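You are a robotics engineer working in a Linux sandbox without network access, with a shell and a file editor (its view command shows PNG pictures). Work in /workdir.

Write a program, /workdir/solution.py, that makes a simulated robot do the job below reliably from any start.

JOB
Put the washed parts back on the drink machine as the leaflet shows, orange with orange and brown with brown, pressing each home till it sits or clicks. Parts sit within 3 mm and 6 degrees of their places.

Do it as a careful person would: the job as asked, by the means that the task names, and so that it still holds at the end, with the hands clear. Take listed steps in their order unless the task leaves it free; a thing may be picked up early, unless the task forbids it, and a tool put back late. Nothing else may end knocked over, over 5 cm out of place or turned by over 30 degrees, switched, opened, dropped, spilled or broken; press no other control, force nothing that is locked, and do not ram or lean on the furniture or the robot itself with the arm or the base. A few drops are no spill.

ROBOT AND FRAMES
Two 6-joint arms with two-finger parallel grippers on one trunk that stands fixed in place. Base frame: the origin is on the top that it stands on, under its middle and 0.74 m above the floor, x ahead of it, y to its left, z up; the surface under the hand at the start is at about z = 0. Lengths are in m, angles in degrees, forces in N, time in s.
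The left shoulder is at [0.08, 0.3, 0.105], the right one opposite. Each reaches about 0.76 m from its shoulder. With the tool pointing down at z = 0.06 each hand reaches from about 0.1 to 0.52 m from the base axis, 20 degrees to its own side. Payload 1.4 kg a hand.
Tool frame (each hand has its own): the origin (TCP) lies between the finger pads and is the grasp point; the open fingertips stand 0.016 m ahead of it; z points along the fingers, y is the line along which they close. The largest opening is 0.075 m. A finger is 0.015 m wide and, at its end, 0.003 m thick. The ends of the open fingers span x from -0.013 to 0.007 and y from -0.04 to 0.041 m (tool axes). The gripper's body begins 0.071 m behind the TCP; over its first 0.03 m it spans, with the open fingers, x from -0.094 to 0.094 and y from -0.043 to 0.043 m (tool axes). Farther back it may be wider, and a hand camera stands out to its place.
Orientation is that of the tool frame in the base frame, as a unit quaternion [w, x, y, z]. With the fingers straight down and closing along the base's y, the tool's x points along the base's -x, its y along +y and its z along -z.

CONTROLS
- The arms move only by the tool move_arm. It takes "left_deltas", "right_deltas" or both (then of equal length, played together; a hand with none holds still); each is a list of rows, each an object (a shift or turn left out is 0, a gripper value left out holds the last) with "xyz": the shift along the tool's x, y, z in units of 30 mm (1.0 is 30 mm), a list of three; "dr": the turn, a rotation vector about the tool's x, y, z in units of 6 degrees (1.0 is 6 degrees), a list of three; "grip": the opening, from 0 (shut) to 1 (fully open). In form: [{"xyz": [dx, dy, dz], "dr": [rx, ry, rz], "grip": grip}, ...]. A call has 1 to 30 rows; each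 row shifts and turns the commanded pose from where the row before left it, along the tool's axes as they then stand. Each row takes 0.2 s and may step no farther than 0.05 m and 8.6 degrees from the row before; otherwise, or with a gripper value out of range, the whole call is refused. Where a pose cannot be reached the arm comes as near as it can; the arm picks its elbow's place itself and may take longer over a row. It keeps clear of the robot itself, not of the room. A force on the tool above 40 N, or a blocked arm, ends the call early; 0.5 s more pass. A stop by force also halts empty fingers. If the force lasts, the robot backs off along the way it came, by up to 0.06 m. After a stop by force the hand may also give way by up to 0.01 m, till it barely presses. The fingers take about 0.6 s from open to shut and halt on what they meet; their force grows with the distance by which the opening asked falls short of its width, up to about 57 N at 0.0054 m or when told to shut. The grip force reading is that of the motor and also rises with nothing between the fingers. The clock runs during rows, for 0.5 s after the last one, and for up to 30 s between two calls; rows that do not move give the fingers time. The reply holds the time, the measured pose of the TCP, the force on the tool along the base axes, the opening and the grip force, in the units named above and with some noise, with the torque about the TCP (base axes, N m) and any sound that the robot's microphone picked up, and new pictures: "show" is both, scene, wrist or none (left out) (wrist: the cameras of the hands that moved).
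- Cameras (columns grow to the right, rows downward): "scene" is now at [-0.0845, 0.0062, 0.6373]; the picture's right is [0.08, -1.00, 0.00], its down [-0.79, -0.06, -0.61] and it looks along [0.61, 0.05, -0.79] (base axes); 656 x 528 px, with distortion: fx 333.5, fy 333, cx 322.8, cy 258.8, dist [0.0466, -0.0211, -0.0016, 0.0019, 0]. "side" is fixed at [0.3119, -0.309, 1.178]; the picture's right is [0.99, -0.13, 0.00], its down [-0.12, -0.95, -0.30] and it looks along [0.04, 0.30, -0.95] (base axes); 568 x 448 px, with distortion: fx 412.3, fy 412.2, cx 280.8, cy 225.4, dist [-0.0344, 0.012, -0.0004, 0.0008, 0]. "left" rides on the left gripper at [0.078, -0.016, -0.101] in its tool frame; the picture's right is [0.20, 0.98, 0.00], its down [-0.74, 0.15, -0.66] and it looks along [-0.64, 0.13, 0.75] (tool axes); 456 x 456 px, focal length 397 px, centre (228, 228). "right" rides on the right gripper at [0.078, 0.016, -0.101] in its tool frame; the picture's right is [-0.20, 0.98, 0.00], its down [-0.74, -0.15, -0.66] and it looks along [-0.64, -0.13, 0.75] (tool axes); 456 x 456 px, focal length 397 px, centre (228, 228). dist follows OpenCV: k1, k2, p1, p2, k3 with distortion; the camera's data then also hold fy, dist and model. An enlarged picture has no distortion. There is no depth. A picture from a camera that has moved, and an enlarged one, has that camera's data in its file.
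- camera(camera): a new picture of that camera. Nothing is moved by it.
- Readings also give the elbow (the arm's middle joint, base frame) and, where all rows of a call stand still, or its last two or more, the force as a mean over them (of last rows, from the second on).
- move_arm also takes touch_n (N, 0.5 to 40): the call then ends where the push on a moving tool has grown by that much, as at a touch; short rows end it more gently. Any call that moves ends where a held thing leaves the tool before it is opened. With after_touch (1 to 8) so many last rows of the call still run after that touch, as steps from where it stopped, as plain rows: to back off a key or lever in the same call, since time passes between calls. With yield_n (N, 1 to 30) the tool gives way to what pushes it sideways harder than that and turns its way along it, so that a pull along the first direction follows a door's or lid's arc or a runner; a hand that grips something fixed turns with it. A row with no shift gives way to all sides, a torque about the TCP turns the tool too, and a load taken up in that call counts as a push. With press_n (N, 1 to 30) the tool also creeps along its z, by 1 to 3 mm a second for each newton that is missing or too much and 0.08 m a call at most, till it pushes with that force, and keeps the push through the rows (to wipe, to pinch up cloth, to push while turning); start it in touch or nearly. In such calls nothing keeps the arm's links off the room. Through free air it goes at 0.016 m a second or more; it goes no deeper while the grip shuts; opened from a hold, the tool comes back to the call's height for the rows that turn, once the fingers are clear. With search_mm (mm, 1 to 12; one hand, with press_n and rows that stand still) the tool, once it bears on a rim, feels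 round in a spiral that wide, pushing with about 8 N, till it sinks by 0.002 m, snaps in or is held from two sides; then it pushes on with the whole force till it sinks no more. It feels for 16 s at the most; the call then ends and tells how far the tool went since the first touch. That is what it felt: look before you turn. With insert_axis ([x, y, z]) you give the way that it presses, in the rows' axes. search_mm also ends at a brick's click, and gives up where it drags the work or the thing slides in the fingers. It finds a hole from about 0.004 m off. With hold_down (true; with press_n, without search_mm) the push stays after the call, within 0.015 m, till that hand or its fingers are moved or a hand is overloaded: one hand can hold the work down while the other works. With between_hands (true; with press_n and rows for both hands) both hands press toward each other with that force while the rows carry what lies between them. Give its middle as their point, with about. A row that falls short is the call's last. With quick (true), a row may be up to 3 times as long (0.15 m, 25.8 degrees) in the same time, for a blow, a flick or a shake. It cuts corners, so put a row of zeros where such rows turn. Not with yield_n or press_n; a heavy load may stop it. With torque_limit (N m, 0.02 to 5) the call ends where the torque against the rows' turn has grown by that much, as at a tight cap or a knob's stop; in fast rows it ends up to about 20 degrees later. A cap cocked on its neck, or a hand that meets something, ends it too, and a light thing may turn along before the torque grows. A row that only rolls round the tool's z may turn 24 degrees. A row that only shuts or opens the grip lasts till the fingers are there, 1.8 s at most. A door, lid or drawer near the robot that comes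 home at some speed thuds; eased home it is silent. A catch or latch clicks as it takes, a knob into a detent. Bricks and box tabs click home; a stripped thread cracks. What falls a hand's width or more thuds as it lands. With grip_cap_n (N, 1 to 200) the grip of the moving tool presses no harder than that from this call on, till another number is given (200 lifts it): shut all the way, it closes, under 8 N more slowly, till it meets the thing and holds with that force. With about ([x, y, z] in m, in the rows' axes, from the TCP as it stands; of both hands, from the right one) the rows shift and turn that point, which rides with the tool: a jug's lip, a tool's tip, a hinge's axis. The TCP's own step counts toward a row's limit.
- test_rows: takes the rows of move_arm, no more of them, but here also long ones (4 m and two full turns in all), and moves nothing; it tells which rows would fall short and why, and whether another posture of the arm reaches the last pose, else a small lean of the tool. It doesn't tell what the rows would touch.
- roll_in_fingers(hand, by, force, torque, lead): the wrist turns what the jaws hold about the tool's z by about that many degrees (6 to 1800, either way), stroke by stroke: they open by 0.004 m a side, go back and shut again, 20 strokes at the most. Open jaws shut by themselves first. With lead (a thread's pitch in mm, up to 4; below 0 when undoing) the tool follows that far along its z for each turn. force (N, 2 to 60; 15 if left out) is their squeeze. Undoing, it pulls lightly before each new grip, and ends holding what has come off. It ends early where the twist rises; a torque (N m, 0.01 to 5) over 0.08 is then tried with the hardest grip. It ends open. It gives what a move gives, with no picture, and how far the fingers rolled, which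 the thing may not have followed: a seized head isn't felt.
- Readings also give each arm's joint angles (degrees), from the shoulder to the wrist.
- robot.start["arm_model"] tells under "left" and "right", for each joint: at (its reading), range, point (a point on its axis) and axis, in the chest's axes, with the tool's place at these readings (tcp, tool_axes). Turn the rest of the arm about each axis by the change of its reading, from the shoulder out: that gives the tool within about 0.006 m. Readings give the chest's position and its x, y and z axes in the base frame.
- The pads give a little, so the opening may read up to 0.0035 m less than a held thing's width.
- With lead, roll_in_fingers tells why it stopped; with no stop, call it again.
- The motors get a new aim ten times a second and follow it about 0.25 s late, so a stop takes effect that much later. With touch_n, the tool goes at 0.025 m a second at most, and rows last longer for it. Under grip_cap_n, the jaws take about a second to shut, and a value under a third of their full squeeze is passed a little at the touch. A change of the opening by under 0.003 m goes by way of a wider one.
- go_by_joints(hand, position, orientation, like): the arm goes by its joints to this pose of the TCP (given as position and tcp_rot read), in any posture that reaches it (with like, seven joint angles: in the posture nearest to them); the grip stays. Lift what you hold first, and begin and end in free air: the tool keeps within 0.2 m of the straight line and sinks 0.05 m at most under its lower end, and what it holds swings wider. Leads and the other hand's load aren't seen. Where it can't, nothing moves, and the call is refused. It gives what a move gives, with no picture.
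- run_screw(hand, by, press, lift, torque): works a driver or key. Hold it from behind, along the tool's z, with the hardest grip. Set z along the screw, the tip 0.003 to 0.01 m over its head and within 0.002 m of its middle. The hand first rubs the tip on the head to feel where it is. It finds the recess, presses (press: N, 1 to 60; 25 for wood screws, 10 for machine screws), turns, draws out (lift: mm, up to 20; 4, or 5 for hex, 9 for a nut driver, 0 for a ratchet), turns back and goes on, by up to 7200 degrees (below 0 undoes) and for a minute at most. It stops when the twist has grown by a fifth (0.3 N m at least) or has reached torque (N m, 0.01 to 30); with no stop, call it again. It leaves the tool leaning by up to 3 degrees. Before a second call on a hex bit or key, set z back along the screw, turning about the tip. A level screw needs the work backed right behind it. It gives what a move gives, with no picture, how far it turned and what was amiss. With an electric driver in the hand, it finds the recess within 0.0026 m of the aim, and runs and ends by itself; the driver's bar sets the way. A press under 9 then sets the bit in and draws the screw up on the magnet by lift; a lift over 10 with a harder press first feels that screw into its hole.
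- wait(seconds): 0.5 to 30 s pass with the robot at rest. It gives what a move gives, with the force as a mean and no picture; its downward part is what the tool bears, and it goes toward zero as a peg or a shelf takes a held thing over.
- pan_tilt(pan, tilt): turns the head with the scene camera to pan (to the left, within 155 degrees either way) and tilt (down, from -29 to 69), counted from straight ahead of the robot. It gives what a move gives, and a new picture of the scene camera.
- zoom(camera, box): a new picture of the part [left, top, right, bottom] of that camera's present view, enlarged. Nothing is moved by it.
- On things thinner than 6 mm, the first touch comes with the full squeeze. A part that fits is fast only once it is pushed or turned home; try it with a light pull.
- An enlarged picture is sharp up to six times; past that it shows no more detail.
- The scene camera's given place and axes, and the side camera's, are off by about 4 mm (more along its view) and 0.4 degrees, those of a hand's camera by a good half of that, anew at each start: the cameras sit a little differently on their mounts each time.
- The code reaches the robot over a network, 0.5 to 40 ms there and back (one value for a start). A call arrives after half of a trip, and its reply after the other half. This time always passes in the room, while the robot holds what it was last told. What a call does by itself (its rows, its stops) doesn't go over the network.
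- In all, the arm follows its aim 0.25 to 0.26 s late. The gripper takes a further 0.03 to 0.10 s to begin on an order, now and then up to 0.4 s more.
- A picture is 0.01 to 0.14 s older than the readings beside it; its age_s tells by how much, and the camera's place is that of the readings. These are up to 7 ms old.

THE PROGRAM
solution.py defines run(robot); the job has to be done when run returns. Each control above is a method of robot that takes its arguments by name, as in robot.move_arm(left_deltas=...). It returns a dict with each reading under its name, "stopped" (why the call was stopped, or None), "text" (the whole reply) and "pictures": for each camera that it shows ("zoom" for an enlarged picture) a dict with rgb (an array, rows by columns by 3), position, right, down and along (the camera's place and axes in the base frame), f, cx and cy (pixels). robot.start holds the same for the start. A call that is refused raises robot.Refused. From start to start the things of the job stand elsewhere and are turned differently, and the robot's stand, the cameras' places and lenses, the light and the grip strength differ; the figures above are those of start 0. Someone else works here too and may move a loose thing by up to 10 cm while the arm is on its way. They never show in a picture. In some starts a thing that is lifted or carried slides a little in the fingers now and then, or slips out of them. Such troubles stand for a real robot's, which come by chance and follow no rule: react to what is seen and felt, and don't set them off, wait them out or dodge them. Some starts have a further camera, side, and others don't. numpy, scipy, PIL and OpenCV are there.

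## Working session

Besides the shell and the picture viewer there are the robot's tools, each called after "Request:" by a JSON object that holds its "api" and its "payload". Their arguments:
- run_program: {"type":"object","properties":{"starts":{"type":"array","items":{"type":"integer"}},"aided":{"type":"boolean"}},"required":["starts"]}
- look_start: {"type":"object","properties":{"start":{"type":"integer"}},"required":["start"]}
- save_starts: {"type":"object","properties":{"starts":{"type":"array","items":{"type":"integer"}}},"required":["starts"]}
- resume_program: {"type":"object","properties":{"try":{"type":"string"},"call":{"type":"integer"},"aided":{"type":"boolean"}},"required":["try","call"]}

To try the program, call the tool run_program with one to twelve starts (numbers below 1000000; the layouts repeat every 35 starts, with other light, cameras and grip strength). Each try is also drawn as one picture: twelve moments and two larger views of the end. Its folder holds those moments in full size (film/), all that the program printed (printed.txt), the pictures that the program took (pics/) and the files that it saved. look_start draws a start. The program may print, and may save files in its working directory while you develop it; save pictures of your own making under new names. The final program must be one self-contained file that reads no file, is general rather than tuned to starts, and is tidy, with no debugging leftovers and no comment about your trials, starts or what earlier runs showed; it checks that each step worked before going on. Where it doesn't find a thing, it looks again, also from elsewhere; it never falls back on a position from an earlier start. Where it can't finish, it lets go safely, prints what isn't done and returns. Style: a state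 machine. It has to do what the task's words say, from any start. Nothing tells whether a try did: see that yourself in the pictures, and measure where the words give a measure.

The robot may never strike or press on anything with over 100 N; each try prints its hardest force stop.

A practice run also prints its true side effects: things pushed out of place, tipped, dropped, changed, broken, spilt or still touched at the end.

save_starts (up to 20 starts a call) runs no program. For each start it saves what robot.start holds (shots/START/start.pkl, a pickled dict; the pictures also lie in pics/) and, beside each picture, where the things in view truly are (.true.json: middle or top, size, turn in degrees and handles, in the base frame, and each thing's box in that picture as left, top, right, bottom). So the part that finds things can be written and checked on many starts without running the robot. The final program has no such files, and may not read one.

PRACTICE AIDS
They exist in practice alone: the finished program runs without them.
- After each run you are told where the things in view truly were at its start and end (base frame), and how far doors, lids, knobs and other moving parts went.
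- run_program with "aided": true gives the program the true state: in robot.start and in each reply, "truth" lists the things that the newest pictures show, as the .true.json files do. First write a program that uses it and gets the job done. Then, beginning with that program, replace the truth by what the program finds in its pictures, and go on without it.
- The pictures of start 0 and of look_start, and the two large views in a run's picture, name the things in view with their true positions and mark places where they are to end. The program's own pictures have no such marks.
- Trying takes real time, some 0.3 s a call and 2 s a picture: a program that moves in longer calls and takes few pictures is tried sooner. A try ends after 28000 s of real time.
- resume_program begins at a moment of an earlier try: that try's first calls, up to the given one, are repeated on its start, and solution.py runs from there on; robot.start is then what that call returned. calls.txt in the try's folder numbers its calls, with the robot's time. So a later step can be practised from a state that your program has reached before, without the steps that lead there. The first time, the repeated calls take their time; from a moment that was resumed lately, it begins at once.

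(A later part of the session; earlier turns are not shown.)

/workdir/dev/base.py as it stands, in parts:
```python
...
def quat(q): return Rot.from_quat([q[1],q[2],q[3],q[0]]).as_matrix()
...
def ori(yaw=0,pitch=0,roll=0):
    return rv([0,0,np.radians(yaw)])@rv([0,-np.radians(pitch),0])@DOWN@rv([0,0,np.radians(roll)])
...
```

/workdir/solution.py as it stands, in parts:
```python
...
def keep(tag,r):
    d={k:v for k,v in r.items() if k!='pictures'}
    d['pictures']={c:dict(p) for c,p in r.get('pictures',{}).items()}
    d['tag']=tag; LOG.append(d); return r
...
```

Request:
{"api": "run_program", "payload": {"starts": [0], "aided": true}}

```text
start 0: the program ran to its end; ended at 38 s after 49 calls; force stops 0; side effects: none; picture: runs/004_start0/film.png
truly, at the start (base frame, m): mixing funnel middle [0.246, 0.306, 0.028], turned -90.0 degrees; steam trap middle [0.25, 0.223, 0.016], turned -90.0 degrees; auger middle [0.385, 0.242, 0.023], turned -90.0 degrees; mixing funnel middle [0.298, -0.243, 0.028], turned -90.0 degrees; steam trap middle [0.302, -0.16, 0.016], turned -90.0 degrees; auger middle [0.437, -0.18, 0.023], turned -90.0 degrees; drip pan middle [0.526, 0.306, 0.017], turned -90.0 degrees; drip grille middle [0.578, -0.274, 0.019], turned -90.0 degrees; front panel middle [0.462, -0.139, 0.036], turned 0.0 degrees; outlet nozzle middle [0.246, 0.373, 0.025], turned -90.0 degrees; orange canister middle [0.386, 0.315, 0.048], turned -90.0 degrees; powder chute middle [0.248, 0.446, 0.03], turned -90.0 degrees; canister lid middle [0.391, 0.412, 0.019], turned -90.0 degrees; outlet nozzle middle [0.298, -0.31, 0.025], turned -90.0 degrees; cocoa canister middle [0.438, -0.253, 0.048], turned -90.0 degrees; powder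 chute middle [0.3, -0.383, 0.03], turned -90.0 degrees
truly, at the end (base frame, m): mixing funnel middle [0.246, 0.306, 0.028], turned -90.0 degrees; steam trap middle [0.25, 0.223, 0.016], turned -90.0 degrees; auger middle [0.385, 0.242, 0.023], turned -90.0 degrees; mixing funnel middle [0.298, -0.243, 0.028], turned -90.0 degrees; steam trap middle [0.302, -0.16, 0.016], turned -90.0 degrees; auger middle [0.437, -0.18, 0.023], turned -90.0 degrees; drip pan middle [0.526, 0.306, 0.017], turned -90.0 degrees; drip grille middle [0.578, -0.274, 0.019], turned -90.0 degrees; front panel middle [0.462, -0.139, 0.036], turned 0.0 degrees; outlet nozzle middle [0.246, 0.373, 0.025], turned -90.0 degrees; orange canister middle [0.386, 0.315, 0.048], turned -90.0 degrees; powder chute middle [0.248, 0.446, 0.03], turned -90.0 degrees; canister lid middle [0.391, 0.412, 0.019], turned -90.0 degrees; outlet nozzle middle [0.298, -0.31, 0.025], turned -90.0 degrees; cocoa canister middle [0.438, -0.253, 0.048], turned -90.0 degrees; powder chute middle [0.3, -0.383, 0.03], turned -90.0 degrees
0, 85.2, 89.1, 0.3] None
ax2 left t 30.0 cmd [0.3981 0.2928 0.1744] err mm [  6.    2.2 -31.4] deg [ 0.  -1.3 -0.2] F [7.6, 1.3, 1.1] q [0.3, 26.2, 0.0, 67.9, 85.1, 89.1, 0.3] None
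ax2 left t 30.8 cmd [0.3981 0.2928 0.1724] err mm [  4.8   2.  -30.8] deg [ 0.  -0.9 -0.2] F [11.0, 1.0, 3.0] q [0.3, 26.2, 0.0, 68.4, 85.1, 89.1, 0.3] None
ax2 left t 31.5 cmd [0.3981 0.2928 0.1704] err mm [  3.    2.1 -30.2] deg [-0.  -0.5 -0.2] F [10.2, 0.4, 3.7] q [0.3, 26.2, 0.0, 68.8, 85.1, 89.1, 0.3] None
ax2 left t 32.3 cmd [0.3981 0.2928 0.1684] err mm [  0.9   2.1 -30.2] deg [-0.   0.1 -0.2] F [10.7, 1.1, 2.9] q [0.4, 26.1, 0.0, 69.5, 85.1, 89.1, 0.3] None
down left t 33.2 cmd [0.35 0.3  0.2 ] err mm [  5.7  -3.3 -25.1] deg [-0.8 -2.7  0.2] F [6.1, -0.3, 4.6] q [0.1, 13.6, 0.0, 77.6, 86.1, 89.2, 0.3] None
down left t 33.9 cmd [0.35 0.1  0.25] err mm [  4.3 188.2 -76.6] deg [-0.7 -2.3 -0.2] F [4.9, 0.9, 2.5] q [1.7, 13.6, 0.0, 77.8, 86.2, 89.3, 1.5] None
down left t 34.7 cmd [0.35 0.1  0.3 ] err mm [   4.2  188.  -126.6] deg [-0.7 -2.3  0. ] F [3.4, 0.5, -0.6] q [1.7, 13.6, 0.0, 77.8, 86.2, 89.3, 1.7] None
time: 34.7
left_position: [0.3542, 0.288, 0.1734]
left_tcp_rot: [0.02, 0.0, 1.0, -0.006]
left_force: [3.4, 0.5, -0.6]
left_ft_torque: [-0.09, -0.2, -0.12]
left_width: 0.075
left_finger_force: 0.1
left_joint angles: [1.7, 13.6, 0.0, 77.8, 86.2, 89.3, 1.7]
left_elbow: [0.1446, 0.2996, 0.3623]
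left hand out of reach, approached as far as the arm can: row 1 (row 1: joint 4 at its end (1 is at the shoulder); short by 0.024 m and 0.0 degrees)
right_position: [0.4046, -0.2929, 0.1482]
right_tcp_rot: [0.011, 0.002, 1.0, 0.008]
right_force: [-1.9, -0.2, -1.5]
right_ft_torque: [-0.01, -0.22, 0.01]
right_width: 0.075
right_finger_force: 0.1
right_joint angles: [0.7, 25.9, 0.0, 67.2, 85.6, 89.1, 0.8]
right_elbow: [0.1939, -0.294, 0.3435]
left joints allow a turn about the tool's z of: [120.0, -120.0]
chest position: [-0.0001, -0.0, 0.1048]
chest axes: [[1.0, 0.0, 0.0], [0.0, 1.0, 0.0], [0.0, 0.0, 1.0]]
head pan, tilt: [4.7, 52.2]
p40 left t 36.5 cmd [0.35 0.1  0.3 ] err mm [  -9.1  189.6 -122. ] deg [-0.2  0.4 -0.2] F [4.4, 2.7, 4.9] q [2.6, -23.9, 0.0, 117.5, 46.7, 91.5, 2.1] None
p40 left t 37.5 cmd [0.35 0.1  0.26] err mm [ -10.1  189.4 -125.5] deg [-0.2  0.8 -0.2] F [3.5, 2.5, 3.8] q [2.7, -24.5, 0.0, 127.4, 38.0, 91.5, 2.1] None
left hand would fall short: row 1 (row 1: the arm is stretched; short by 0.068 m and 0.0 degrees; no clear posture reaches the last pose from here)
```

```bash
cd /workdir; d=$(ls -d runs/*|tail -1); cut -c1-210 $d/printed.txt; ls $d $d/pics
```

```text
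2
still left t 0.8 cmd [0.3981 0.2928 0.1084] err mm [ 0.1 -0.3 -0.1] deg [0. 0. 0.] F [0.4, 0.2, -0.4] q [0.7, 25.2, 0.0, 77.5, 77.9, 89.1, 0.9] None
still left t 1.5 cmd [0.3981 0.2928 0.1084] err mm [ 0.1 -0.3 -0.1] deg [0. 0. 0.] F [-0.1, -0.3, -0.8] q [0.7, 25.2, 0.0, 77.5, 77.9, 89.1, 0.9] None
still left t 2.2 cmd [0.3981 0.2928 0.1084] err mm [ 0.1 -0.3 -0.1] deg [0. 0. 0.] F [0.5, 0.1, -0.1] q [0.7, 25.2, 0.0, 77.5, 77.9, 89.1, 0.9] None
time: 2.2
left_position: [0.3982, 0.2925, 0.1083]
left_tcp_rot: [-0.005, -0.002, 1.0, -0.008]
left_force: [0.5, 0.1, -0.1]
left_mean force: [-0.06, -0.42, 0.12]
left_ft_torque: [0.01, -0.03, -0.02]
left_width: 0.075
left_finger_force: 0.0
left_joint angles: [0.7, 25.2, 0.0, 77.5, 77.9, 89.1, 0.9]
left_elbow: [0.1909, 0.2961, 0.3426]
right_position: [0.3992, -0.293, 0.1217]
right_tcp_rot: [-0.008, 0.002, 1.0, 0.007]
right_force: [-0.1, 0.1, 1.0]
right_mean force: [-0.09, 0.37, -0.46]
right_ft_torque: [0.0, 0.02, -0.04]
right_width: 0.075
right_finger_force: 0.1
right_joint angles: [0.6, 25.9, 0.0, 73.6, 81.4, 89.2, 0.9]
right_elbow: [0.1961, -0.2971, 0.3395]
left joints allow a turn about the tool's z of: [120.0, -120.0]
chest position: [-0.0001, -0.0, 0.1048]
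chest axes: [[1.0, 0.0, 0.0], [0.0, 1.0, 0.0], [0.0, 0.0, 1.0]]
head pan, tilt: [4.7, 52.2]
up left t 3.2 cmd [0.3981 0.2928 0.1684] err mm [  8.9  -0.4 -16. ] deg [-0.1 -3.3  0. ] F [-8.8, -0.8, -5.5] q [0.7, 25.1, 0.0, 67.1, 85.0, 89.1, 0.9] None
up right t 4.1 cmd [ 0.3991 -0.2933  0.1817] err mm [  4.4   0.3 -34.4] deg [ 0.1 -2.1  0.1] F [-3.4, -0.2, -3.7] q [0.7, 25.8, 0.0, 67.5, 85.6, 89.1, 0.8] None
still left t 4.9 cmd [0.3981 0.2928 0.1684] err mm [  9.   -0.4 -16.4] deg [-0.1 -3.2  0. ] F [-8.9, 0.2, -4.4] q [0.7, 25.2, 0.0, 67.1, 85.0, 89.1, 0.9] None
still left t 5.6 cmd [0.3981 0.2928 0.1684] err mm [  9.1  -0.3 -16.4] deg [-0.1 -3.2  0. ] F [-8.3, -0.2, -4.2] q [0.7, 25.2, 0.0, 67.0, 85.0, 89.1, 0.9] None
ax0 left t 6.3 cmd [0.4001 0.2928 0.1684] err mm [  8.   -0.4 -17.9] deg [-0.1 -3.1  0. ] F [-11.6, -1.1, -6.2] q [0.7, 25.6, 0.0, 66.9, 85.0, 89.1, 0.9] None
ax0 left t 7.1 cmd [0.4021 0.2928 0.1684] err mm [  7.4  -0.3 -18.5] deg [-0.1 -3.2 -0.1] F [-10.5, 0.6, -6.0] q [0.7, 25.9, 0.0, 66.5, 84.9, 89.1, 0.9] None
ax0 left t 7.8 cmd [0.4041 0.2928 0.1684] err mm [  7.8  -1.2 -18.6] deg [-0.1 -3.3 -0.1] F [-11.1, 0.6, -6.5] q [0.8, 26.3, 0.0, 66.0, 84.9, 89.1, 0.9] None
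ax0 left t 8.6 cmd [0.4061 0.2928 0.1684] err mm [  8.   -0.9 -19. ] deg [-0.1 -3.4 -0.1] F [-10.9, 0.0, -6.9] q [0.8, 26.7, 0.0, 65.6, 84.9, 89.1, 0.9] None
ax0 left t 9.3 cmd [0.4081 0.2928 0.1684] err mm [  7.7  -1.  -19.1] deg [ 0.  -3.7 -0.1] F [-8.8, 0.3, -5.5] q [0.8, 27.0, 0.0, 65.1, 84.8, 89.1, 0.9] None
ax0 left t 10.1 cmd [0.4101 0.2928 0.1684] err mm [  5.7  -1.  -19.1] deg [ 0.  -3.7 -0.1] F [-9.2, 0.4, -5.0] q [0.8, 27.0, 0.0, 65.1, 84.8, 89.1, 0.9] None
ax0 left t 10.8 cmd [0.4081 0.2928 0.1684] err mm [  7.8  -1.2 -18.9] deg [ 0.  -3.7 -0.2] F [-4.9, 0.8, -3.0] q [0.8, 27.0, 0.0, 65.0, 84.9, 89.1, 0.9] None
ax0 left t 11.5 cmd [0.4061 0.2928 0.1684] err mm [  9.2  -0.8 -19.8] deg [ 0.  -3.4 -0.1] F [4.8, 0.0, 2.7] q [0.8, 27.0, 0.0, 65.1, 84.9, 89.1, 0.9] None
ax0 left t 12.3 cmd [0.4041 0.2928 0.1684] err mm [ 10.3  -0.7 -20.2] deg [ 0.  -3.3 -0.1] F [5.5, 0.9, 2.6] q [0.8, 27.0, 0.0, 65.3, 85.0, 89.1, 0.9] None
ax0 left t 13.0 cmd [0.4021 0.2928 0.1684] err mm [  7.9  -0.9 -24.9] deg [ 0.  -1.9 -0.1] F [8.3, -0.4, 3.0] q [0.8, 27.0, 0.0, 66.5, 85.0, 89.1, 0.9] None
ax0 left t 13.8 cmd [0.4001 0.2928 0.1684] err mm [  7.3  -1.2 -27.3] deg [ 0.  -1.1 -0.2] F [9.2, -0.7, 2.7] q [0.8, 27.0, 0.0, 67.2, 85.1, 89.1, 0.9] None
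ax0 left t 14.5 cmd [0.3981 0.2928 0.1684] err mm [  5.7  -0.5 -28.7] deg [ 0.  -0.6 -0.1] F [10.9, 0.1, 3.4] q [0.7, 26.7, 0.0, 68.2, 85.1, 89.1, 0.9] None
ax1 left t 15.2 cmd [0.3981 0.2948 0.1684] err mm [  4.8  -1.8 -28. ] deg [ 0.  -0.7  0. ] F [8.5, 0.6, 2.2] q [0.6, 26.4, 0.0, 68.4, 85.1, 89.1, 0.8] None
ax1 left t 16.0 cmd [0.3981 0.2968 0.1684] err mm [  4.4  -3.3 -28.4] deg [ 0.  -0.6  0. ] F [10.4, -1.5, 3.3] q [0.6, 26.4, 0.0, 68.5, 85.1, 89.1, 0.8] None
ax1 left t 16.7 cmd [0.3981 0.2988 0.1684] err mm [  4.2  -4.6 -28.3] deg [ 0.  -0.6  0. ] F [9.6, -1.2, 4.3] q [0.4, 26.4, 0.0, 68.5, 85.1, 89.1, 0.6] None
ax1 left t 17.5 cmd [0.3981 0.3008 0.1684] err mm [  4.3  -3.4 -28.4] deg [ 0.  -0.6  0. ] F [10.7, -0.9, 3.8] q [0.0, 26.4, 0.0, 68.6, 85.1, 89.1, 0.2] None
ax1 left t 18.2 cmd [0.3981 0.3028 0.1684] err mm [  4.2  -3.5 -28.5] deg [ 0.  -0.6  0. ] F [10.0, -0.9, 3.4] q [-0.3, 26.3, 0.0, 68.6, 85.1, 89.1, -0.1] None
ax1 left t 18.9 cmd [0.3981 0.3048 0.1684] err mm [  4.1  -4.3 -28.4] deg [ 0.  -0.6  0. ] F [9.8, -0.9, 2.1] q [-0.5, 26.3, 0.0, 68.6, 85.1, 89.1, -0.3] None
ax1 left t 19.7 cmd [0.3981 0.3028 0.1684] err mm [  4.1  -2.4 -28.4] deg [ 0.  -0.6 -0.1] F [9.2, -1.0, 2.2] q [-0.5, 26.3, 0.0, 68.6, 85.1, 89.1, -0.3] None
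ax1 left t 20.4 cmd [0.3981 0.3008 0.1684] err mm [  4.   -1.4 -28.4] deg [ 0.  -0.6 -0.1] F [9.6, -0.5, 2.4] q [-0.3, 26.3, 0.0, 68.6, 85.1, 89.1, -0.3] None
ax1 left t 21.2 cmd [0.3981 0.2988 0.1684] err mm [  4.3  -0.2 -28.5] deg [-0.  -0.6 -0.3] F [8.6, 0.9, 1.8] q [-0.2, 26.3, 0.0, 68.6, 85.1, 89.1, -0.2] None
ax1 left t 21.9 cmd [0.3981 0.2968 0.1684] err mm [  4.3   1.4 -28.5] deg [-0.  -0.6 -0.3] F [8.8, 0.8, 1.4] q [-0.1, 26.3, 0.0, 68.6, 85.1, 89.1, -0.2] None
ax1 left t 22.6 cmd [0.3981 0.2948 0.1684] err mm [  4.    3.  -28.3] deg [-0.  -0.6 -0.3] F [8.9, 1.5, 2.0] q [-0.1, 26.3, 0.0, 68.6, 85.1, 89.1, -0.2] None
ax1 left t 23.4 cmd [0.3981 0.2928 0.1684] err mm [  4.1   3.  -28.2] deg [-0.  -0.6 -0.3] F [6.9, 0.6, 2.5] q [0.2, 26.3, 0.0, 68.6, 85.1, 89.1, 0.2] None
ax2 left t 24.1 cmd [0.3981 0.2928 0.1704] err mm [  4.    2.9 -30.1] deg [ 0.  -0.6 -0.2] F [7.3, 1.4, 2.0] q [0.3, 26.3, 0.0, 68.6, 85.1, 89.1, 0.2] None
ax2 left t 24.9 cmd [0.3981 0.2928 0.1724] err mm [  3.9   2.8 -32. ] deg [ 0.  -0.6 -0.2] F [4.3, 1.4, -0.6] q [0.3, 26.3, 0.0, 68.6, 85.2, 89.1, 0.2] None
ax2 left t 25.6 cmd [0.3981 0.2928 0.1744] err mm [  4.2   2.6 -33.4] deg [ 0.  -0.7 -0.2] F [-2.2, 1.6, -5.0] q [0.3, 26.2, 0.0, 68.6, 85.1, 89.1, 0.2] None
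ax2 left t 26.3 cmd [0.3981 0.2928 0.1764] err mm [  5.    2.8 -34.6] deg [ 0.  -0.8 -0.2] F [-2.3, 0.7, -5.3] q [0.3, 26.2, 0.0, 68.3, 85.2, 89.1, 0.3] None
ax2 left t 27.1 cmd [0.3981 0.2928 0.1784] err mm [  5.7   2.4 -35.7] deg [ 0.  -1.1 -0.2] F [-1.6, 1.7, -7.0] q [0.3, 26.2, 0.0, 68.0, 85.2, 89.1, 0.3] None
ax2 left t 27.8 cmd [0.3981 0.2928 0.1804] err mm [  5.8   2.3 -37.6] deg [ 0.  -1.1 -0.2] F [-2.5, 2.6, -5.2] q [0.3, 26.2, 0.0, 68.0, 85.2, 89.1, 0.3] None
ax2 left t 28.6 cmd [0.3981 0.2928 0.1784] err mm [  5.9   2.2 -35.5] deg [ 0.  -1.3 -0.2] F [1.5, 1.9, -3.3] q [0.3, 26.2, 0.0, 68.0, 85.2, 89.1, 0.3] None
ax2 left t 29.3 cmd [0.3981 0.2928 0.1764] err mm [  6.    2.2 -33.4] deg [ 0.  -1.3 -0.2] F [3.5, 1.5, -0.9] q [0.3, 26.2, 0.0, 68.0, 85.2, 89.1, 0.3] None
ax2 left t 30.0 cmd [0.3981 0.2928 0.1744] err mm [  6.    2.2 -31.4] deg [ 0.  -1.3 -0.2] F [7.6, 1.3, 1.1] q [0.3, 26.2, 0.0, 67.9, 85.1, 89.1, 0.3] None
ax2 left t 30.8 cmd [0.3981 0.2928 0.1724] err mm [  4.8   2.  -30.8] deg [ 0.  -0.9 -0.2] F [11.0, 1.0, 3.0] q [0.3, 26.2, 0.0, 68.4, 85.1, 89.1, 0.3] None
ax2 left t 31.5 cmd [0.3981 0.2928 0.1704] err mm [  3.    2.1 -30.2] deg [-0.  -0.5 -0.2] F [10.2, 0.4, 3.7] q [0.3, 26.2, 0.0, 68.8, 85.1, 89.1, 0.3] None
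ax2 left t 32.3 cmd [0.3981 0.2928 0.1684] err mm [  0.9   2.1 -30.2] deg [-0.   0.1 -0.2] F [10.7, 1.1, 2.9] q [0.4, 26.1, 0.0, 69.5, 85.1, 89.1, 0.3] None
down left t 33.2 cmd [0.35 0.3  0.2 ] err mm [  5.7  -3.3 -25.1] deg [-0.8 -2.7  0.2] F [6.1, -0.3, 4.6] q [0.1, 13.6, 0.0, 77.6, 86.1, 89.2, 0.3] None
down left t 33.9 cmd [0.35 0.1  0.25] err mm [  4.3 188.2 -76.6] deg [-0.7 -2.3 -0.2] F [4.9, 0.9, 2.5] q [1.7, 13.6, 0.0, 77.8, 86.2, 89.3, 1.5] None
down left t 34.7 cmd [0.35 0.1  0.3 ] err mm [   4.2  188.  -126.6] deg [-0.7 -2.3  0. ] F [3.4, 0.5, -0.6] q [1.7, 13.6, 0.0, 77.8, 86.2, 89.3, 1.7] None
time: 34.7
left_position: [0.3542, 0.288, 0.1734]
left_tcp_rot: [0.02, 0.0, 1.0, -0.006]
left_force: [3.4, 0.5, -0.6]
left_ft_torque: [-0.09, -0.2, -0.12]
left_width: 0.075
left_finger_force: 0.1
left_joint angles: [1.7, 13.6, 0.0, 77.8, 86.2, 89.3, 1.7]
left_elbow: [0.1446, 0.2996, 0.3623]
left hand out of reach, approached as far as the arm can: row 1 (row 1: joint 4 at its end (1 is at the shoulder); short by 0.024 m and 0.0 degrees)
right_position: [0.4046, -0.2929, 0.1482]
right_tcp_rot: [0.011, 0.002, 1.0, 0.008]
right_force: [-1.9, -0.2, -1.5]
right_ft_torque: [-0.01, -0.22, 0.01]
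right_width: 0.075
right_finger_force: 0.1
right_joint angles: [0.7, 25.9, 0.0, 67.2, 85.6, 89.1, 0.8]
right_elbow: [0.1939, -0.294, 0.3435]
left joints allow a turn about the tool's z of: [120.0, -120.0]
chest position: [-0.0001, -0.0, 0.1048]
chest axes: [[1.0, 0.0, 0.0], [0.0, 1.0, 0.0], [0.0, 0.0, 1.0]]
head pan, tilt: [4.7, 52.2]
p40 left t 36.5 cmd [0.35 0.1  0.3 ] err mm [  -9.1  189.6 -122. ] deg [-0.2  0.4 -0.2] F [4.4, 2.7, 4.9] q [2.6, -23.9, 0.0, 117.5, 46.7, 91.5, 2.1] None
p40 left t 37.5 cmd [0.35 0.1  0.26] err mm [ -10.1  189.4 -125.5] deg [-0.2  0.8 -0.2] F [3.5, 2.5, 3.8] q [2.7, -24.5, 0.0, 127.4, 38.0, 91.5, 2.1] None
left hand would fall short: row 1 (row 1: the arm is stretched; short by 0.068 m and 0.0 degrees; no clear posture reaches the last pose from here)
runs/004_start0:
calls.txt
film
film.png
log.pkl
pics
printed.txt
solution.py

runs/004_start0/pics:
000_left.json
000_left.png
000_right.json
000_right.png
000_scene.json
000_scene.png
000_side.json
000_side.png
053_left.json
053_left.png
053_scene.json
053_scene.png
054_left.json
054_left.png
```

```bash
cd /workdir
cat > dev/tri.py <<'EOF'
import json,numpy as np
np.set_printoptions(precision=4,suppress=True,linewidth=200)
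def cam(p):
    j=json.load(open(p.replace('.png','.json')));return {k:np.array(v) if isinstance(v,list) else v for k,v in j.items()}
def ray(c,u,v):
    d=c['right']*(u-c['cx'])/c['f']+c['down']*(v-c['cy'])/c.get('fy',c['f'])+c['along'];return c['position'],d/np.linalg.norm(d)
def tri(*obs):
    A=np.zeros((3,3));b=np.zeros(3)
    for c,u,v in obs:
        o,d=ray(c,u,v);M=np.eye(3)-np.outer(d,d);A+=M;b+=M@o
    return np.linalg.solve(A,b)
def onz(c,u,v,z):
    o,d=ray(c,u,v);return o+d*(z-o[2])/d[2]
EOF
python3 - <<'EOF'
import sys;sys.path.insert(0,'dev')
from tri import *
P='runs/003_start0/pics/'
a=cam(P+'008_zoom.png');b=cam(P+'009_zoom.png');s=cam(P+'012_zoom.png');c=cam(P+'010_zoom.png')
print('holeL',tri((a,111,427),(s,193,155)))
print('holeR',tri((a,365,426),(s,209,286)))
print('top FR',tri((a,519,275),(s,273,340)))
print('top BR',tri((a,497,48),(s,465,319)))
print('top BL',tri((c,484,563-527),(s,417,28)))
print('top FL',tri((c,455,730-527),(s,233,47)))
print('olabel',tri((a,53,241),(s,265,92)),tri((a,166,241),(s,272,151)),tri((a,178,84),(s,400,135)),tri((a,75,85),(s,392,77)))
print('clabel',tri((a,309,240),(s,283,226)),tri((a,420,239),(s,290,287)),tri((a,413,84),(s,422,272)),tri((a,310,84),(s,414,211)))
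print('base FR',tri((b,1171-656,467),(s,136,411)))
print('post top',tri((b,1200-656,205),(s,149,364)))
print('shelf FR',tri((b,1191-656,261),(s,152,374)))
EOF
```

```text
holeL [0.2942 0.0929 0.1243]
holeR [ 0.2943 -0.0082  0.1249]
top FR [ 0.3328 -0.0665  0.1728]
top BR [ 0.4642 -0.0674  0.1738]
top BL [0.4663 0.1532 0.1704]
top FL [0.3326 0.1528 0.1709]
olabel [0.3511 0.1156 0.1715] [0.3503 0.0704 0.1722] [0.4411 0.0708 0.1733] [0.4423 0.1157 0.1718]
clabel [0.3506 0.0141 0.1726] [ 0.3497 -0.03    0.174 ] [ 0.4408 -0.0304  0.1735] [0.4423 0.0141 0.1723]
base FR [ 0.2242 -0.0681  0.0085]
post top [ 0.2479 -0.068   0.1603]
shelf FR [ 0.247  -0.0676  0.1265]
```

```bash
cd /workdir; cat > dev/kin.py <<'EOF'
import numpy as np
from scipy.spatial.transform import Rotation as Rot
J=[0,1,3,4,5,6]
def skew(a): return np.array([[0,-a[2],a[1]],[a[2],0,-a[0]],[-a[1],a[0],0]])
def rv(v):
    t=np.linalg.norm(v)
    if t<1e-12: return np.eye(3)
    K=skew(np.asarray(v)/t);return np.eye(3)+np.sin(t)*K+(1-np.cos(t))*K@K
def lg(R): return Rot.from_matrix(R).as_rotvec()
class Kin:
    def __init__(s,start,side):
        m=start['arm_model'][side];c=np.array(start['chest position'])
        s.at=np.radians(m['at'])[J];s.rng=np.radians(m['range'])[J]
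        s.pt=np.array(m['point'])[J]+c;a=np.array(m['axis'])[J];s.ax=a/np.linalg.norm(a,axis=1)[:,None]
        s.tcp=np.array(m['tcp'])+c;u,_,v=np.linalg.svd(np.array(m['tool_axes']).T);s.R0=u@v
    def fk(s,q,full=False):
        R=np.eye(3);t=np.zeros(3);P=[];A=[]
        for i in range(6):
            P.append(R@s.pt[i]+t);A.append(R@s.ax[i])
            Q=rv(s.ax[i]*(q[i]-s.at[i]));t=t+R@(s.pt[i]-Q@s.pt[i]);R=R@Q
        p=R@s.tcp+t
        if not full: return p,R@s.R0
        P=np.array(P);A=np.array(A)
        return p,R@s.R0,np.vstack([np.cross(A,p-P).T,A.T]),P
    def ik(s,p,R,q=None,it=40):
        q=s.at.copy() if q is None else q.copy()
        for _ in range(it):
            pp,RR,Jm,_P=s.fk(q,True);e=np.r_[p-pp,lg(R@RR.T)]
            if np.abs(e).max()<1e-6: return q,True
            d=np.linalg.solve(Jm.T@Jm+1e-6*np.eye(6),Jm.T@e);q+=d*min(1,0.4/np.abs(d).max())
        return q,False
    def margin(s,q): return np.degrees(np.minimum(q-s.rng[:,0],s.rng[:,1]-q))
EOF
python3 - <<'EOF'
import sys;sys.path.insert(0,'dev')
from base import *
from kin import *
st=pickle.load(open('shots/0/start.pkl','rb'))
K={h:Kin(st,h) for h in('left','right')}
log=pickle.load(open('runs/004_start0/log.pkl','rb'))
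for r in log[::6]+log[-2:]:
    q=np.radians(r['left_joint angles'])[J];p,R=K['left'].fk(q)
    print((p-r['left_position'])*1e3,np.degrees(lg(R@quat(r['left_tcp_rot']).T)))
for h in K:
    q=np.radians([0,0,90,90,90,0]);print(h,*K[h].fk(q,True)[::3],K[h].fk(q)[1],sep='\n')
for name,h,p in [('noz','left',[.294,.093,.14]),('noz','right',[.294,-.007,.14]),('trap','right',[.294,-.007,.19]),('can','left',[.39,.093,.24]),('can','right',[.39,-.007,.24]),('lid','right',[.40,-.007,.28]),('lidfar','right',[.45,0.0,.28]),('aug','right',[.17,-.007,.2]),('aug','right',[.31,-.007,.2]),('grille','right',[.578,-.27,.03]),('pan','left',[.55,.3,.03]),('chute','right',[.245,-.38,.03]),('chute','right',[.245,-.38,.12])]:
    out=[]
    for pit in (-20,0,10,20,30,40,50,60,75,90):
        q,ok=K[h].ik(np.array(p),ori(0,pit));m=K[h].margin(q)
        out.append(f'{pit}:{m.min():.0f}(j{m.argmin()+1})' if ok else f'{pit}:X')
    print(name,h,p,*out)
EOF
```

```text
[-0.306   0.058   0.2983] [ 0.0284  0.0403 -0.0236]
[-0.0652 -0.055   0.1434] [ 0.097  -0.1514 -0.0462]
[-0.0506 -0.0815 -0.5403] [-0.0248  0.0075 -0.0382]
[-0.132   0.1874 -0.4142] [0.0202 0.0142 0.0866]
[-0.112   0.0966  0.0939] [ 0.0201 -0.0055 -0.0278]
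[-0.1322  0.2316 -0.1001] [0.0201 0.0049 0.1159]
[-0.2276  0.2491  0.0989] [ 0.017  -0.0215 -0.0031]
[-0.2517 -0.1166 -0.1837] [ 0.0238  0.0181 -0.0935]
[-0.2932  0.3855 -0.3212] [-0.0098 -0.0985  0.1624]
[-0.1563  0.1355  0.0925] [0.0183 0.0307 0.0631]
left
[0.2809 0.3    0.1886]
[[0.0599 0.3    0.0639]
 [0.0799 0.2999 0.1048]
 [0.0799 0.3    0.3689]
 [0.3249 0.3    0.4288]
 [0.3644 0.3    0.3548]
 [0.3249 0.3    0.3196]]
[[-1.     -0.     -0.    ]
 [-0.      1.      0.0001]
 [ 0.      0.0001 -1.    ]]
right
[ 0.2809 -0.3     0.1885]
[[ 0.0599 -0.3     0.0639]
 [ 0.0799 -0.3     0.1048]
 [ 0.0798 -0.3     0.3689]
 [ 0.3248 -0.3     0.4289]
 [ 0.3644 -0.3     0.3549]
 [ 0.3248 -0.3     0.3195]]
[[-1.     -0.      0.0001]
 [-0.      1.     -0.    ]
 [-0.0001 -0.     -1.    ]]
noz left [0.294, 0.093, 0.14] -20:-11(j4) 0:7(j4) 10:15(j4) 20:23(j4) 30:31(j4) 40:40(j4) 50:48(j5) 60:38(j5) 75:25(j5) 90:14(j3)
noz right [0.294, -0.007, 0.14] -20:-22(j4) 0:0(j4) 10:9(j4) 20:18(j4) 30:26(j4) 40:34(j4) 50:43(j4) 60:34(j5) 75:20(j5) 90:11(j5)
trap right [0.294, -0.007, 0.19] -20:X 0:-15(j4) 10:-4(j4) 20:5(j4) 30:14(j4) 40:23(j4) 50:32(j4) 60:34(j5) 75:20(j5) 90:11(j5)
can left [0.39, 0.093, 0.24] -20:X 0:X 10:X 20:-7(j4) 30:10(j4) 40:24(j4) 50:38(j4) 60:50(j5) 75:41(j5) 90:36(j5)
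can right [0.39, -0.007, 0.24] -20:X 0:X 10:X 20:X 30:X 40:13(j4) 50:29(j4) 60:43(j5) 75:33(j5) 90:27(j5)
lid right [0.4, -0.007, 0.28] -20:X 0:X 10:X 20:X 30:X 40:X 50:18(j4) 60:37(j4) 75:34(j5) 90:29(j5)
lidfar right [0.45, 0.0, 0.28] -20:X 0:X 10:X 20:X 30:X 40:X 50:12(j4) 60:38(j4) 75:39(j5) 90:35(j5)
aug right [0.17, -0.007, 0.2] -20:-16(j4) 0:-7(j4) 10:-3(j4) 20:-0(j4) 30:2(j4) 40:4(j4) 50:4(j4) 60:1(j4) 75:-12(j4) 90:-62(j6)
aug right [0.31, -0.007, 0.2] -20:X 0:X 10:-9(j4) 20:2(j4) 30:12(j4) 40:22(j4) 50:32(j4) 60:35(j5) 75:22(j5) 90:14(j5)
grille right [0.578, -0.27, 0.03] -20:X 0:X 10:X 20:32(j4) 30:53(j4) 40:72(j4) 50:70(j3) 60:59(j3) 75:36(j4) 90:6(j4)
pan left [0.55, 0.3, 0.03] -20:X 0:X 10:16(j4) 20:38(j4) 30:57(j4) 40:75(j3) 50:62(j3) 60:51(j3) 75:33(j4) 90:1(j4)
chute right [0.245, -0.38, 0.03] -20:20(j4) 0:35(j4) 10:39(j3) 20:32(j3) 30:25(j3) 40:17(j3) 50:11(j3) 60:4(j3) 75:-8(j3) 90:-26(j3)
chute right [0.245, -0.38, 0.12] -20:0(j4) 0:13(j4) 10:20(j4) 20:26(j4) 30:33(j4) 40:38(j3) 50:31(j3) 60:24(j3) 75:13(j3) 90:-6(j3)
```

```bash
cd /workdir
cat > dev/base.py <<'EOF'
import numpy as np, pickle, os, time
from scipy.spatial.transform import Rotation as Rot
np.set_printoptions(precision=4,suppress=True,linewidth=200)
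def quat(q): return Rot.from_quat([q[1],q[2],q[3],q[0]]).as_matrix()
def toquat(R):
    x,y,z,w=Rot.from_matrix(R).as_quat();return [w,x,y,z]
def rv(v): return Rot.from_rotvec(v).as_matrix()
def lg(R): return Rot.from_matrix(R).as_rotvec()
DOWN=np.diag([-1.,1,-1])
def ori(yaw=0,pitch=0,roll=0):
    return rv([0,0,np.radians(yaw)])@rv([0,-np.radians(pitch),0])@DOWN@rv([0,0,np.radians(roll)])
LOG=[];TXT=[]
def say(*a): TXT.append(' '.join(str(x) for x in a))
def keep(tag,r,**kw):
    d={k:v for k,v in r.items() if k!='pictures'}
    d['pictures']={c:dict(p) for c,p in r.get('pictures',{}).items()}
    d['tag']=tag;d.update(kw); LOG.append(d); return r
def dump(): pickle.dump(LOG,open('log.pkl','wb'));open('log.txt','w').write('\n'.join(TXT)+'\n')
class Arm:
    def __init__(s,robot,side):
        s.robot=robot;s.side=side;s.r=robot.start;s.p,s.R=s.read()
    def read(s): return np.array(s.r[s.side+'_position']),quat(s.r[s.side+'_tcp_rot'])
    def rows(s,p,R,step=0.03,ang=7,grip=None):
        w=lg(s.R.T@R);n=int(max(1,np.ceil(np.linalg.norm(p-s.p)/step),np.ceil(np.degrees(np.linalg.norm(w))/ang)))
        out=[];d=(p-s.p)/n
        for i in range(n):
            Ri=s.R@rv(w*i/n)
            out.append({'xyz':(Ri.T@d/0.03).tolist(),'dr':(np.degrees(w/n)/6).tolist()})
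            if grip is not None: out[-1]['grip']=grip
        s.p,s.R=np.array(p,float),R
        return out
    def rep(s,tag):
        keep(tag,s.r,side=s.side,cp=s.p.copy(),cR=s.R.copy());pp,RR=s.read()
        say(tag,s.side[0],'t',s.r['time'],'cmd',s.p,'err',np.round((pp-s.p)*1e3,1),np.round(np.degrees(lg(RR@s.R.T)),1),'F',s.r[s.side+'_force'],'q',s.r[s.side+'_joint angles'],s.r['stopped'] or '', *[l for l in s.r['text'].split('\n') if ':' not in l[:22]])
        return s.r
    def go(s,p,R=None,tag='',step=0.03,grip=None,still=0,**kw):
        rows=s.rows(np.array(p,float),s.R if R is None else R,step,grip=grip)+[{}]*still
        while rows:
            s.r=s.robot.move_arm(**{s.side+'_deltas':rows[:30]},**(kw if len(rows)<=30 else {}));rows=rows[30:]
        return s.rep(tag)
    def jump(s,p,R,tag='jump'):
        s.r=s.robot.go_by_joints(hand=s.side,position=list(map(float,p)),orientation=toquat(R),like=s.r[s.side+'_joint angles'])
        s.p,s.R=np.array(p,float),R
        return s.rep(tag)
def aim(pic,P):
    d=np.array(P)-pic['position'];z=d@pic['along']
    return np.array([pic['cx']+pic['f']*(d@pic['right'])/z,pic['cy']+pic['f']*(d@pic['down'])/z])
def zoomat(robot,cam,pic,P,k=6,tag='zoom'):
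    H,W=pic['rgb'].shape[:2];u,v=aim(pic,P);w,h=W/k/2,H/k/2
    u=np.clip(u,w,W-w);v=np.clip(v,h,H-h)
    return keep(tag,robot.zoom(camera=cam,box=[float(u-w),float(v-h),float(u+w),float(v+h)]),cam=cam)
EOF
cat dev/base.py > solution.py; cat >> solution.py <<'EOF'
def look(A,target,dist,yaw,pitch,tag):
    R=ori(yaw,pitch);sg=-1 if A.side=='left' else 1
    c=np.array([0.078,0.016*sg,-0.101]);al=np.array([-0.64,-0.13*sg,0.75])
    p=np.array(target)-R@(c+al*dist)
    A.go(p,R,tag=tag,still=2,show='wrist')
def run(robot):
  try:
    L=Arm(robot,'left');R=Arm(robot,'right')
    for A,sg in((L,1),(R,-1)):
        A.go([0.36,0.3*sg,0.16],ori(0,10),tag='up')
        A.jump([0.2,0.42*sg,0.17],ori(30*sg,10))
        A.jump([0.2,0.42*sg,0.171],ori(30*sg,10))
    r=keep('scene',robot.pan_tilt(pan=0,tilt=52));pic=r['pictures']['scene']
    T={'mach':[(.4,.09,.17),(.4,-.01,.17),(.27,.1,.125),(.27,-.02,.125),(.24,.1,0),(.24,-.02,0)],
       'L':[(.526,.306,.02),(.386,.28,.04),(.25,.26,.02),(.25,.41,.02),(.39,.41,.02)],'R':[(.578,-.274,.02),(.44,-.2,.04),(.44,-.32,.02),(.3,-.2,.02),(.3,-.35,.02)]}
    for k in T:
        for P in T[k]: zoomat(robot,'scene',pic,P,6,'s'+k)
    sp=keep('side',robot.camera(camera='side'))['pictures']['side']
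    for P in [(.35,.04,.1),(.5,.3,.02),(.33,.28,.02),(.3,.41,.02),(.55,-.25,.02),(.4,-.2,.03),(.33,-.33,.02)]: zoomat(robot,'side',sp,P,5,'side')
    L.go([0.25,0.33,0.17],ori(0,10),tag='via')
    look(L,(.25,.40,.02),.26,20,0,'w')
    look(L,(.25,.27,.02),.24,-10,0,'w')
    look(L,(.25,.38,.02),.19,30,15,'w')
    look(L,(.33,.315,.04),.26,0,0,'w')
    look(L,(.39,.41,.02),.26,10,0,'w')
    look(L,(.526,.306,.02),.30,0,5,'w')
    L.go([0.25,0.3,0.18],ori(0,15),tag='via')
    L.go([0.17,0.15,0.15],ori(-40,15),tag='via')
    L.go([0.17,0.06,0.08],ori(-20,30),tag='w',still=2,show='both')
    L.go([0.19,0.06,0.05],ori(-10,45),tag='w',still=2,show='both')
    L.go([0.19,0.06,0.2],ori(-20,30),tag='w',still=2,show='both')
    L.go([0.27,0.08,0.21],ori(-10,25),tag='w',still=2,show='both')
    L.go([0.33,0.08,0.25],ori(0,35),tag='w',still=2,show='both')
    L.go([0.25,0.3,0.2],ori(0,20),tag='via')
    R.go([0.25,-0.33,0.17],ori(0,10),tag='via')
    look(R,(.3,-.36,.02),.21,-10,0,'w')
    look(R,(.3,-.36,.02),.17,-30,25,'w')
    look(R,(.3,-.2,.02),.22,10,0,'w')
    look(R,(.38,-.253,.04),.2,0,15,'w')
    look(R,(.45,-.15,.04),.27,40,5,'w')
    look(R,(.578,-.274,.02),.30,0,5,'w')
    R.go([0.25,-0.3,0.2],ori(0,20),tag='via')
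  finally: dump()
EOF
```

```text
(no output)
```

Request:
{"api": "run_program", "payload": {"starts": [0], "aided": true}}

```text
start 0: the program ran to its end; ended at 50 s after 54 calls; force stops 0; side effects: none; picture: runs/005_start0/film.png
truly, at the start (base frame, m): mixing funnel middle [0.246, 0.306, 0.028], turned -90.0 degrees; steam trap middle [0.25, 0.223, 0.016], turned -90.0 degrees; auger middle [0.385, 0.242, 0.023], turned -90.0 degrees; mixing funnel middle [0.298, -0.243, 0.028], turned -90.0 degrees; steam trap middle [0.302, -0.16, 0.016], turned -90.0 degrees; auger middle [0.437, -0.18, 0.023], turned -90.0 degrees; drip pan middle [0.526, 0.306, 0.017], turned -90.0 degrees; drip grille middle [0.578, -0.274, 0.019], turned -90.0 degrees; front panel middle [0.462, -0.139, 0.036], turned 0.0 degrees; outlet nozzle middle [0.246, 0.373, 0.025], turned -90.0 degrees; orange canister middle [0.386, 0.315, 0.048], turned -90.0 degrees; powder chute middle [0.248, 0.446, 0.03], turned -90.0 degrees; canister lid middle [0.391, 0.412, 0.019], turned -90.0 degrees; outlet nozzle middle [0.298, -0.31, 0.025], turned -90.0 degrees; cocoa canister middle [0.438, -0.253, 0.048], turned -90.0 degrees; powder chute middle [0.3, -0.383, 0.03], turned -90.0 degrees
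truly, at the end (base frame, m): mixing funnel middle [0.246, 0.306, 0.028], turned -90.0 degrees; steam trap middle [0.25, 0.223, 0.016], turned -90.0 degrees; auger middle [0.385, 0.242, 0.023], turned -90.0 degrees; mixing funnel middle [0.299, -0.241, 0.028], turned -115.0 degrees; steam trap middle [0.303, -0.158, 0.016], turned -90.0 degrees; auger middle [0.438, -0.178, 0.023], turned -90.0 degrees; drip pan middle [0.526, 0.306, 0.017], turned -90.0 degrees; drip grille middle [0.578, -0.274, 0.019], turned -90.0 degrees; front panel middle [0.463, -0.138, 0.036], turned 0.0 degrees; outlet nozzle middle [0.246, 0.373, 0.025], turned -90.0 degrees; orange canister middle [0.386, 0.315, 0.048], turned -90.0 degrees; powder chute middle [0.248, 0.446, 0.03], turned -90.0 degrees; canister lid middle [0.391, 0.412, 0.019], turned -90.0 degrees; outlet nozzle middle [0.299, -0.308, 0.025], turned -90.0 degrees; cocoa canister middle [0.438, -0.251, 0.048], turned -90.0 degrees; powder chute middle [0.3, -0.381, 0.03], turned -90.0 degrees
```

```bash
cd /workdir; d=$(ls -d runs/*|tail -1); cut -c1-230 $d/log.txt; ls $d/pics/*.png | xargs -n1 basename | tr '\n' ' '
```

```text
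up l t 1.2 cmd [0.36 0.3  0.16] err [-0.3 -5.5 -0.7] [-0.7  1.1  0.2] F [5.5, -1.7, 4.8] q [0.6, 7.8, 0.0, 87.5, 75.7, 89.4, 0.9]  left joints allow a turn about the tool's z of: [120.0, -120.0]
jump l t 2.4 cmd [0.2  0.42 0.17] err [3.1 4.3 3.9] [ 1.5 -0.3  0.9] F [2.7, -0.1, 3.1] q [-39.6, -17.3, 0.0, 107.1, 79.3, 89.3, -8.8] 
jump l t 3.1 cmd [0.2   0.42  0.171] err [2.6 3.5 2.2] [ 1.2 -0.3  0.1] F [2.9, 0.5, 3.0] q [-39.6, -17.3, 0.0, 107.2, 79.3, 89.1, -9.4] 
up r t 4.0 cmd [ 0.36 -0.3   0.16] err [-3.9  4.6  5.6] [0.8 0.6 0.2] F [2.3, 2.0, 5.9] q [0.4, 6.9, 0.0, 87.1, 76.6, 89.3, 0.4]  right joints allow a turn about the tool's z of: [120.0, -120.0]
jump r t 5.2 cmd [ 0.2  -0.42  0.17] err [ 2.7 -4.3  3.5] [-1.5 -0.7 -0.9] F [2.3, 0.0, 3.0] q [-39.7, -17.6, 0.0, 107.3, 79.0, 89.2, -8.8] 
jump r t 6.0 cmd [ 0.2   -0.42   0.171] err [ 2.6 -4.   2.3] [-1.3 -0.7 -0.6] F [2.2, -0.4, 2.7] q [-39.8, -17.6, 0.0, 107.4, 79.0, 89.0, -9.2] 
via l t 9.9 cmd [0.25 0.33 0.17] err [-4.3  1.8 -0.7] [0.1 0.2 1.3] F [-3.2, -0.5, -1.6] q [-9.0, -16.6, 0.0, 107.7, 79.2, 88.8, -7.6]  left joints allow a turn about the tool's z of: [120.0, -140.0]
w l t 11.6 cmd [0.173 0.353 0.114] err [ 2.9 -1.4  1.7] [-0.7  0.1 -1.1] F [4.9, 0.5, 3.6] q [-23.2, -22.2, 0.0, 124.5, 78.1, 89.4, -4.3]  left joints allow a turn about the tool's z of: [120.0, -130.0]
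w l t 13.6 cmd [0.1729 0.2682 0.099 ] err [ 0.8 -0.7  4.6] [-0.8 -0.3  0.1] F [0.8, 2.3, 3.5] q [13.5, -25.1, 0.0, 128.9, 75.8, 89.2, 3.7]  left joints allow a turn about the tool's z of: [100.0, -90.0]
w l t 14.9 cmd [0.2086 0.346  0.0488] err [-18.7 -45.4  30.6] [ -2.2   8.6 -22.9] F [4.3, -1.7, 2.8] q [-0.7, -28.1, 0.0, 135.2, 66.7, 91.3, 6.3]  left hand out of reach, approached as far as the arm can: row 4 (row 4: the arm wou
w l t 16.5 cmd [0.2416 0.2972 0.134 ] err [-26.1 -44.4  14.7] [ -0.3   5.9 -18.2] F [-4.0, 3.0, -4.3] q [16.2, -9.0, 0.0, 108.7, 86.0, 88.9, -2.0]  left hand out of reach, approached as far as the arm can: row 5 (row 5: joint 4 at
w l t 18.2 cmd [0.306  0.3771 0.114 ] err [-15.1 -76.7   6.4] [ -1.7   8.1 -19.6] F [-5.7, -1.9, -3.4] q [1.2, 8.0, 0.0, 99.1, 81.2, 89.5, -8.6]  left joints allow a turn about the tool's z of: [110.0, -130.0]
w l t 20.2 cmd [0.4016 0.283  0.1336] err [-51.3 -73.5   7.8] [  2.    8.1 -19.3] F [-11.3, 13.5, -1.9] q [17.9, 20.0, 0.0, 77.9, 85.3, 90.7, -1.4]  left joints allow a turn about the tool's z of: [120.0, -120.0]
via l t 21.9 cmd [0.25 0.3  0.18] err [-15.4 -52.8  20.3] [ -0.6   5.6 -19.2] F [1.4, -2.7, 4.0] q [15.7, -15.7, 0.0, 99.7, 86.5, 88.0, -3.2]  left joints allow a turn about the tool's z of: [60.0, -60.0]
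via l t 23.6 cmd [0.17 0.15 0.15] err [-69.3 -12.8  37.7] [ -1.    6.5 -20.4] F [1.2, 1.4, 3.1] q [69.8, -22.5, 0.0, 107.3, 82.8, 86.5, 10.5]  left joints allow a turn about the tool's z of: [150.0, -110.0]
w l t 25.4 cmd [0.17 0.06 0.08] err [-110.5  -10.5   44.1] [ -1.6   7.8 -20.6] F [2.1, -0.1, 2.5] q [93.0, -16.6, 0.0, 119.2, 58.3, 105.9, 51.1]  left joints allow a turn about the tool's z of: [40.0, -50.0]
w l t 26.9 cmd [0.19 0.06 0.05] err [-115.7  -16.4   37.6] [ -0.6   8.3 -20.2] F [1.7, -3.0, 2.5] q [100.1, -15.9, 0.0, 129.4, 49.0, 123.8, 65.9]  left joints allow a turn about the tool's z of: [10.0, -50.0]
w l t 29.1 cmd [0.19 0.06 0.2 ] err [-96.2 -15.8  33.1] [ -1.8   6.4 -19.6] F [-2.9, 3.7, -5.9] q [85.3, -10.9, 0.0, 89.8, 79.8, 104.8, 44.2]  left joints allow a turn about the tool's z of: [180.0, -70.0]
w l t 30.7 cmd [0.27 0.08 0.21] err [-93.6 -44.   21.5] [ -1.2   6.5 -19.4] F [-2.7, 2.8, -4.8] q [66.3, 0.0, 0.0, 79.3, 83.2, 99.0, 36.2]  left joints allow a turn about the tool's z of: [160.0, -80.0]
w l t 32.2 cmd [0.33 0.08 0.25] err [-98.7 -65.9  15.7] [ -1.6   7.6 -21.4] F [-3.9, 5.5, -7.6] q [62.3, 7.5, 0.0, 64.1, 84.9, 105.8, 38.5]  left joints allow a turn about the tool's z of: [170.0, -80.0]
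via l t 34.4 cmd [0.25 0.3  0.2 ] err [-13.7 -51.4  17.6] [ -0.4   6.  -17.5] F [3.9, -2.9, 4.7] q [15.0, -17.9, 0.0, 97.0, 86.9, 88.1, -2.0]  left joints allow a turn about the tool's z of: [40.0, -30.0]
via r t 35.9 cmd [ 0.25 -0.33  0.17] err [-4.8  0.5 -3.6] [ 0.2  0.9 -0.6] F [-3.2, -0.5, -4.3] q [-8.5, -16.3, 0.0, 108.1, 79.1, 88.6, -7.8]  right joints allow a turn about the tool's z of: [140.0, -120.0]
w r t 37.7 cmd [ 0.2464 -0.3391  0.0765] err [0.3 3.6 5.4] [ 0.6 -0.5  1.3] F [0.9, 1.3, 2.2] q [-10.9, -7.8, 0.0, 121.6, 65.8, 89.2, -2.2]  right joints allow a turn about the tool's z of: [130.0, -120.0]
w r t 39.6 cmd [ 0.2692 -0.3352  0.031 ] err [-16.3   5.3   3.8] [1.6 3.9 2. ] F [-3.5, -3.2, 10.9] q [-6.4, -24.0, 0.0, 144.0, 40.8, 98.0, 20.1]  right joints allow a turn about the tool's z of: [100.0, -160.0]
w r t 42.0 cmd [ 0.236  -0.1985  0.084 ] err [-0.7 -4.4 -1.7] [-0.6 -1.  -1.1] F [-4.5, -4.0, -3.3] q [26.1, -6.3, 0.0, 120.1, 65.5, 91.0, 17.2]  right joints allow a turn about the tool's z of: [100.0, -140.0]
w r t 43.7 cmd [ 0.319  -0.243   0.0744] err [-7.4  1.5 -0.3] [0.6 1.1 0.1] F [-4.7, 0.6, -1.4] q [12.6, -5.3, 0.0, 120.4, 51.1, 92.5, 12.4]  right joints allow a turn about the tool's z of: [110.0, -140.0]
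w r t 45.9 cmd [ 0.3586 -0.2018  0.1329] err [-0.6 -3.9  3. ] [-0.3 -1.1 -1.2] F [-7.4, -4.5, -3.6] q [19.6, 12.7, 0.0, 87.2, 74.3, 89.0, -19.1]  right joints allow a turn about the tool's z of: [140.0, -100.0]
w r t 48.0 cmd [ 0.4536 -0.251   0.1336] err [-1.9  2.3  3.7] [ 0.8 -1.2  1. ] F [-12.0, -1.1, -5.7] q [6.8, 33.8, 0.0, 57.1, 83.0, 89.9, 5.8]  right joints allow a turn about the tool's z of: [110.0, -130.0]
via r t 50.3 cmd [ 0.25 -0.3   0.2 ] err [5.4 3.1 4.2] [ 0.1 -1.7 -0.1] F [0.1, 2.8, 3.5] q [0.8, -23.6, 0.0, 104.8, 77.1, 90.1, 0.9]  right joints allow a turn about the tool's z of: [130.0, -130.0]
000_left.png 000_right.png 000_scene.png 000_side.png 008_scene.png 009_zoom.png 010_zoom.png 011_zoom.png 012_zoom.png 013_zoom.png 014_zoom.png 015_zoom.png 016_zoom.png 017_zoom.png 018_zoom.png 019_zoom.png 020_zoom.png 021_zoom.png 022_zoom.png 023_zoom.png 024_zoom.png 025_side.png 026_zoom.png 027_zoom.png 028_zoom.png 029_zoom.png 030_zoom.png 031_zoom.png 032_zoom.png 034_left.png 035_left.png 037_left.png 038_left.png 039_left.png 040_left.png 044_left.png 044_scene.png 045_left.png 045_scene.png 046_left.png 046_scene.png 047_left.png 047_scene.png 048_left.png 048_scene.png 051_right.png 053_right.png 054_right.png 055_right.png 057_right.png 058_right.png 
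```

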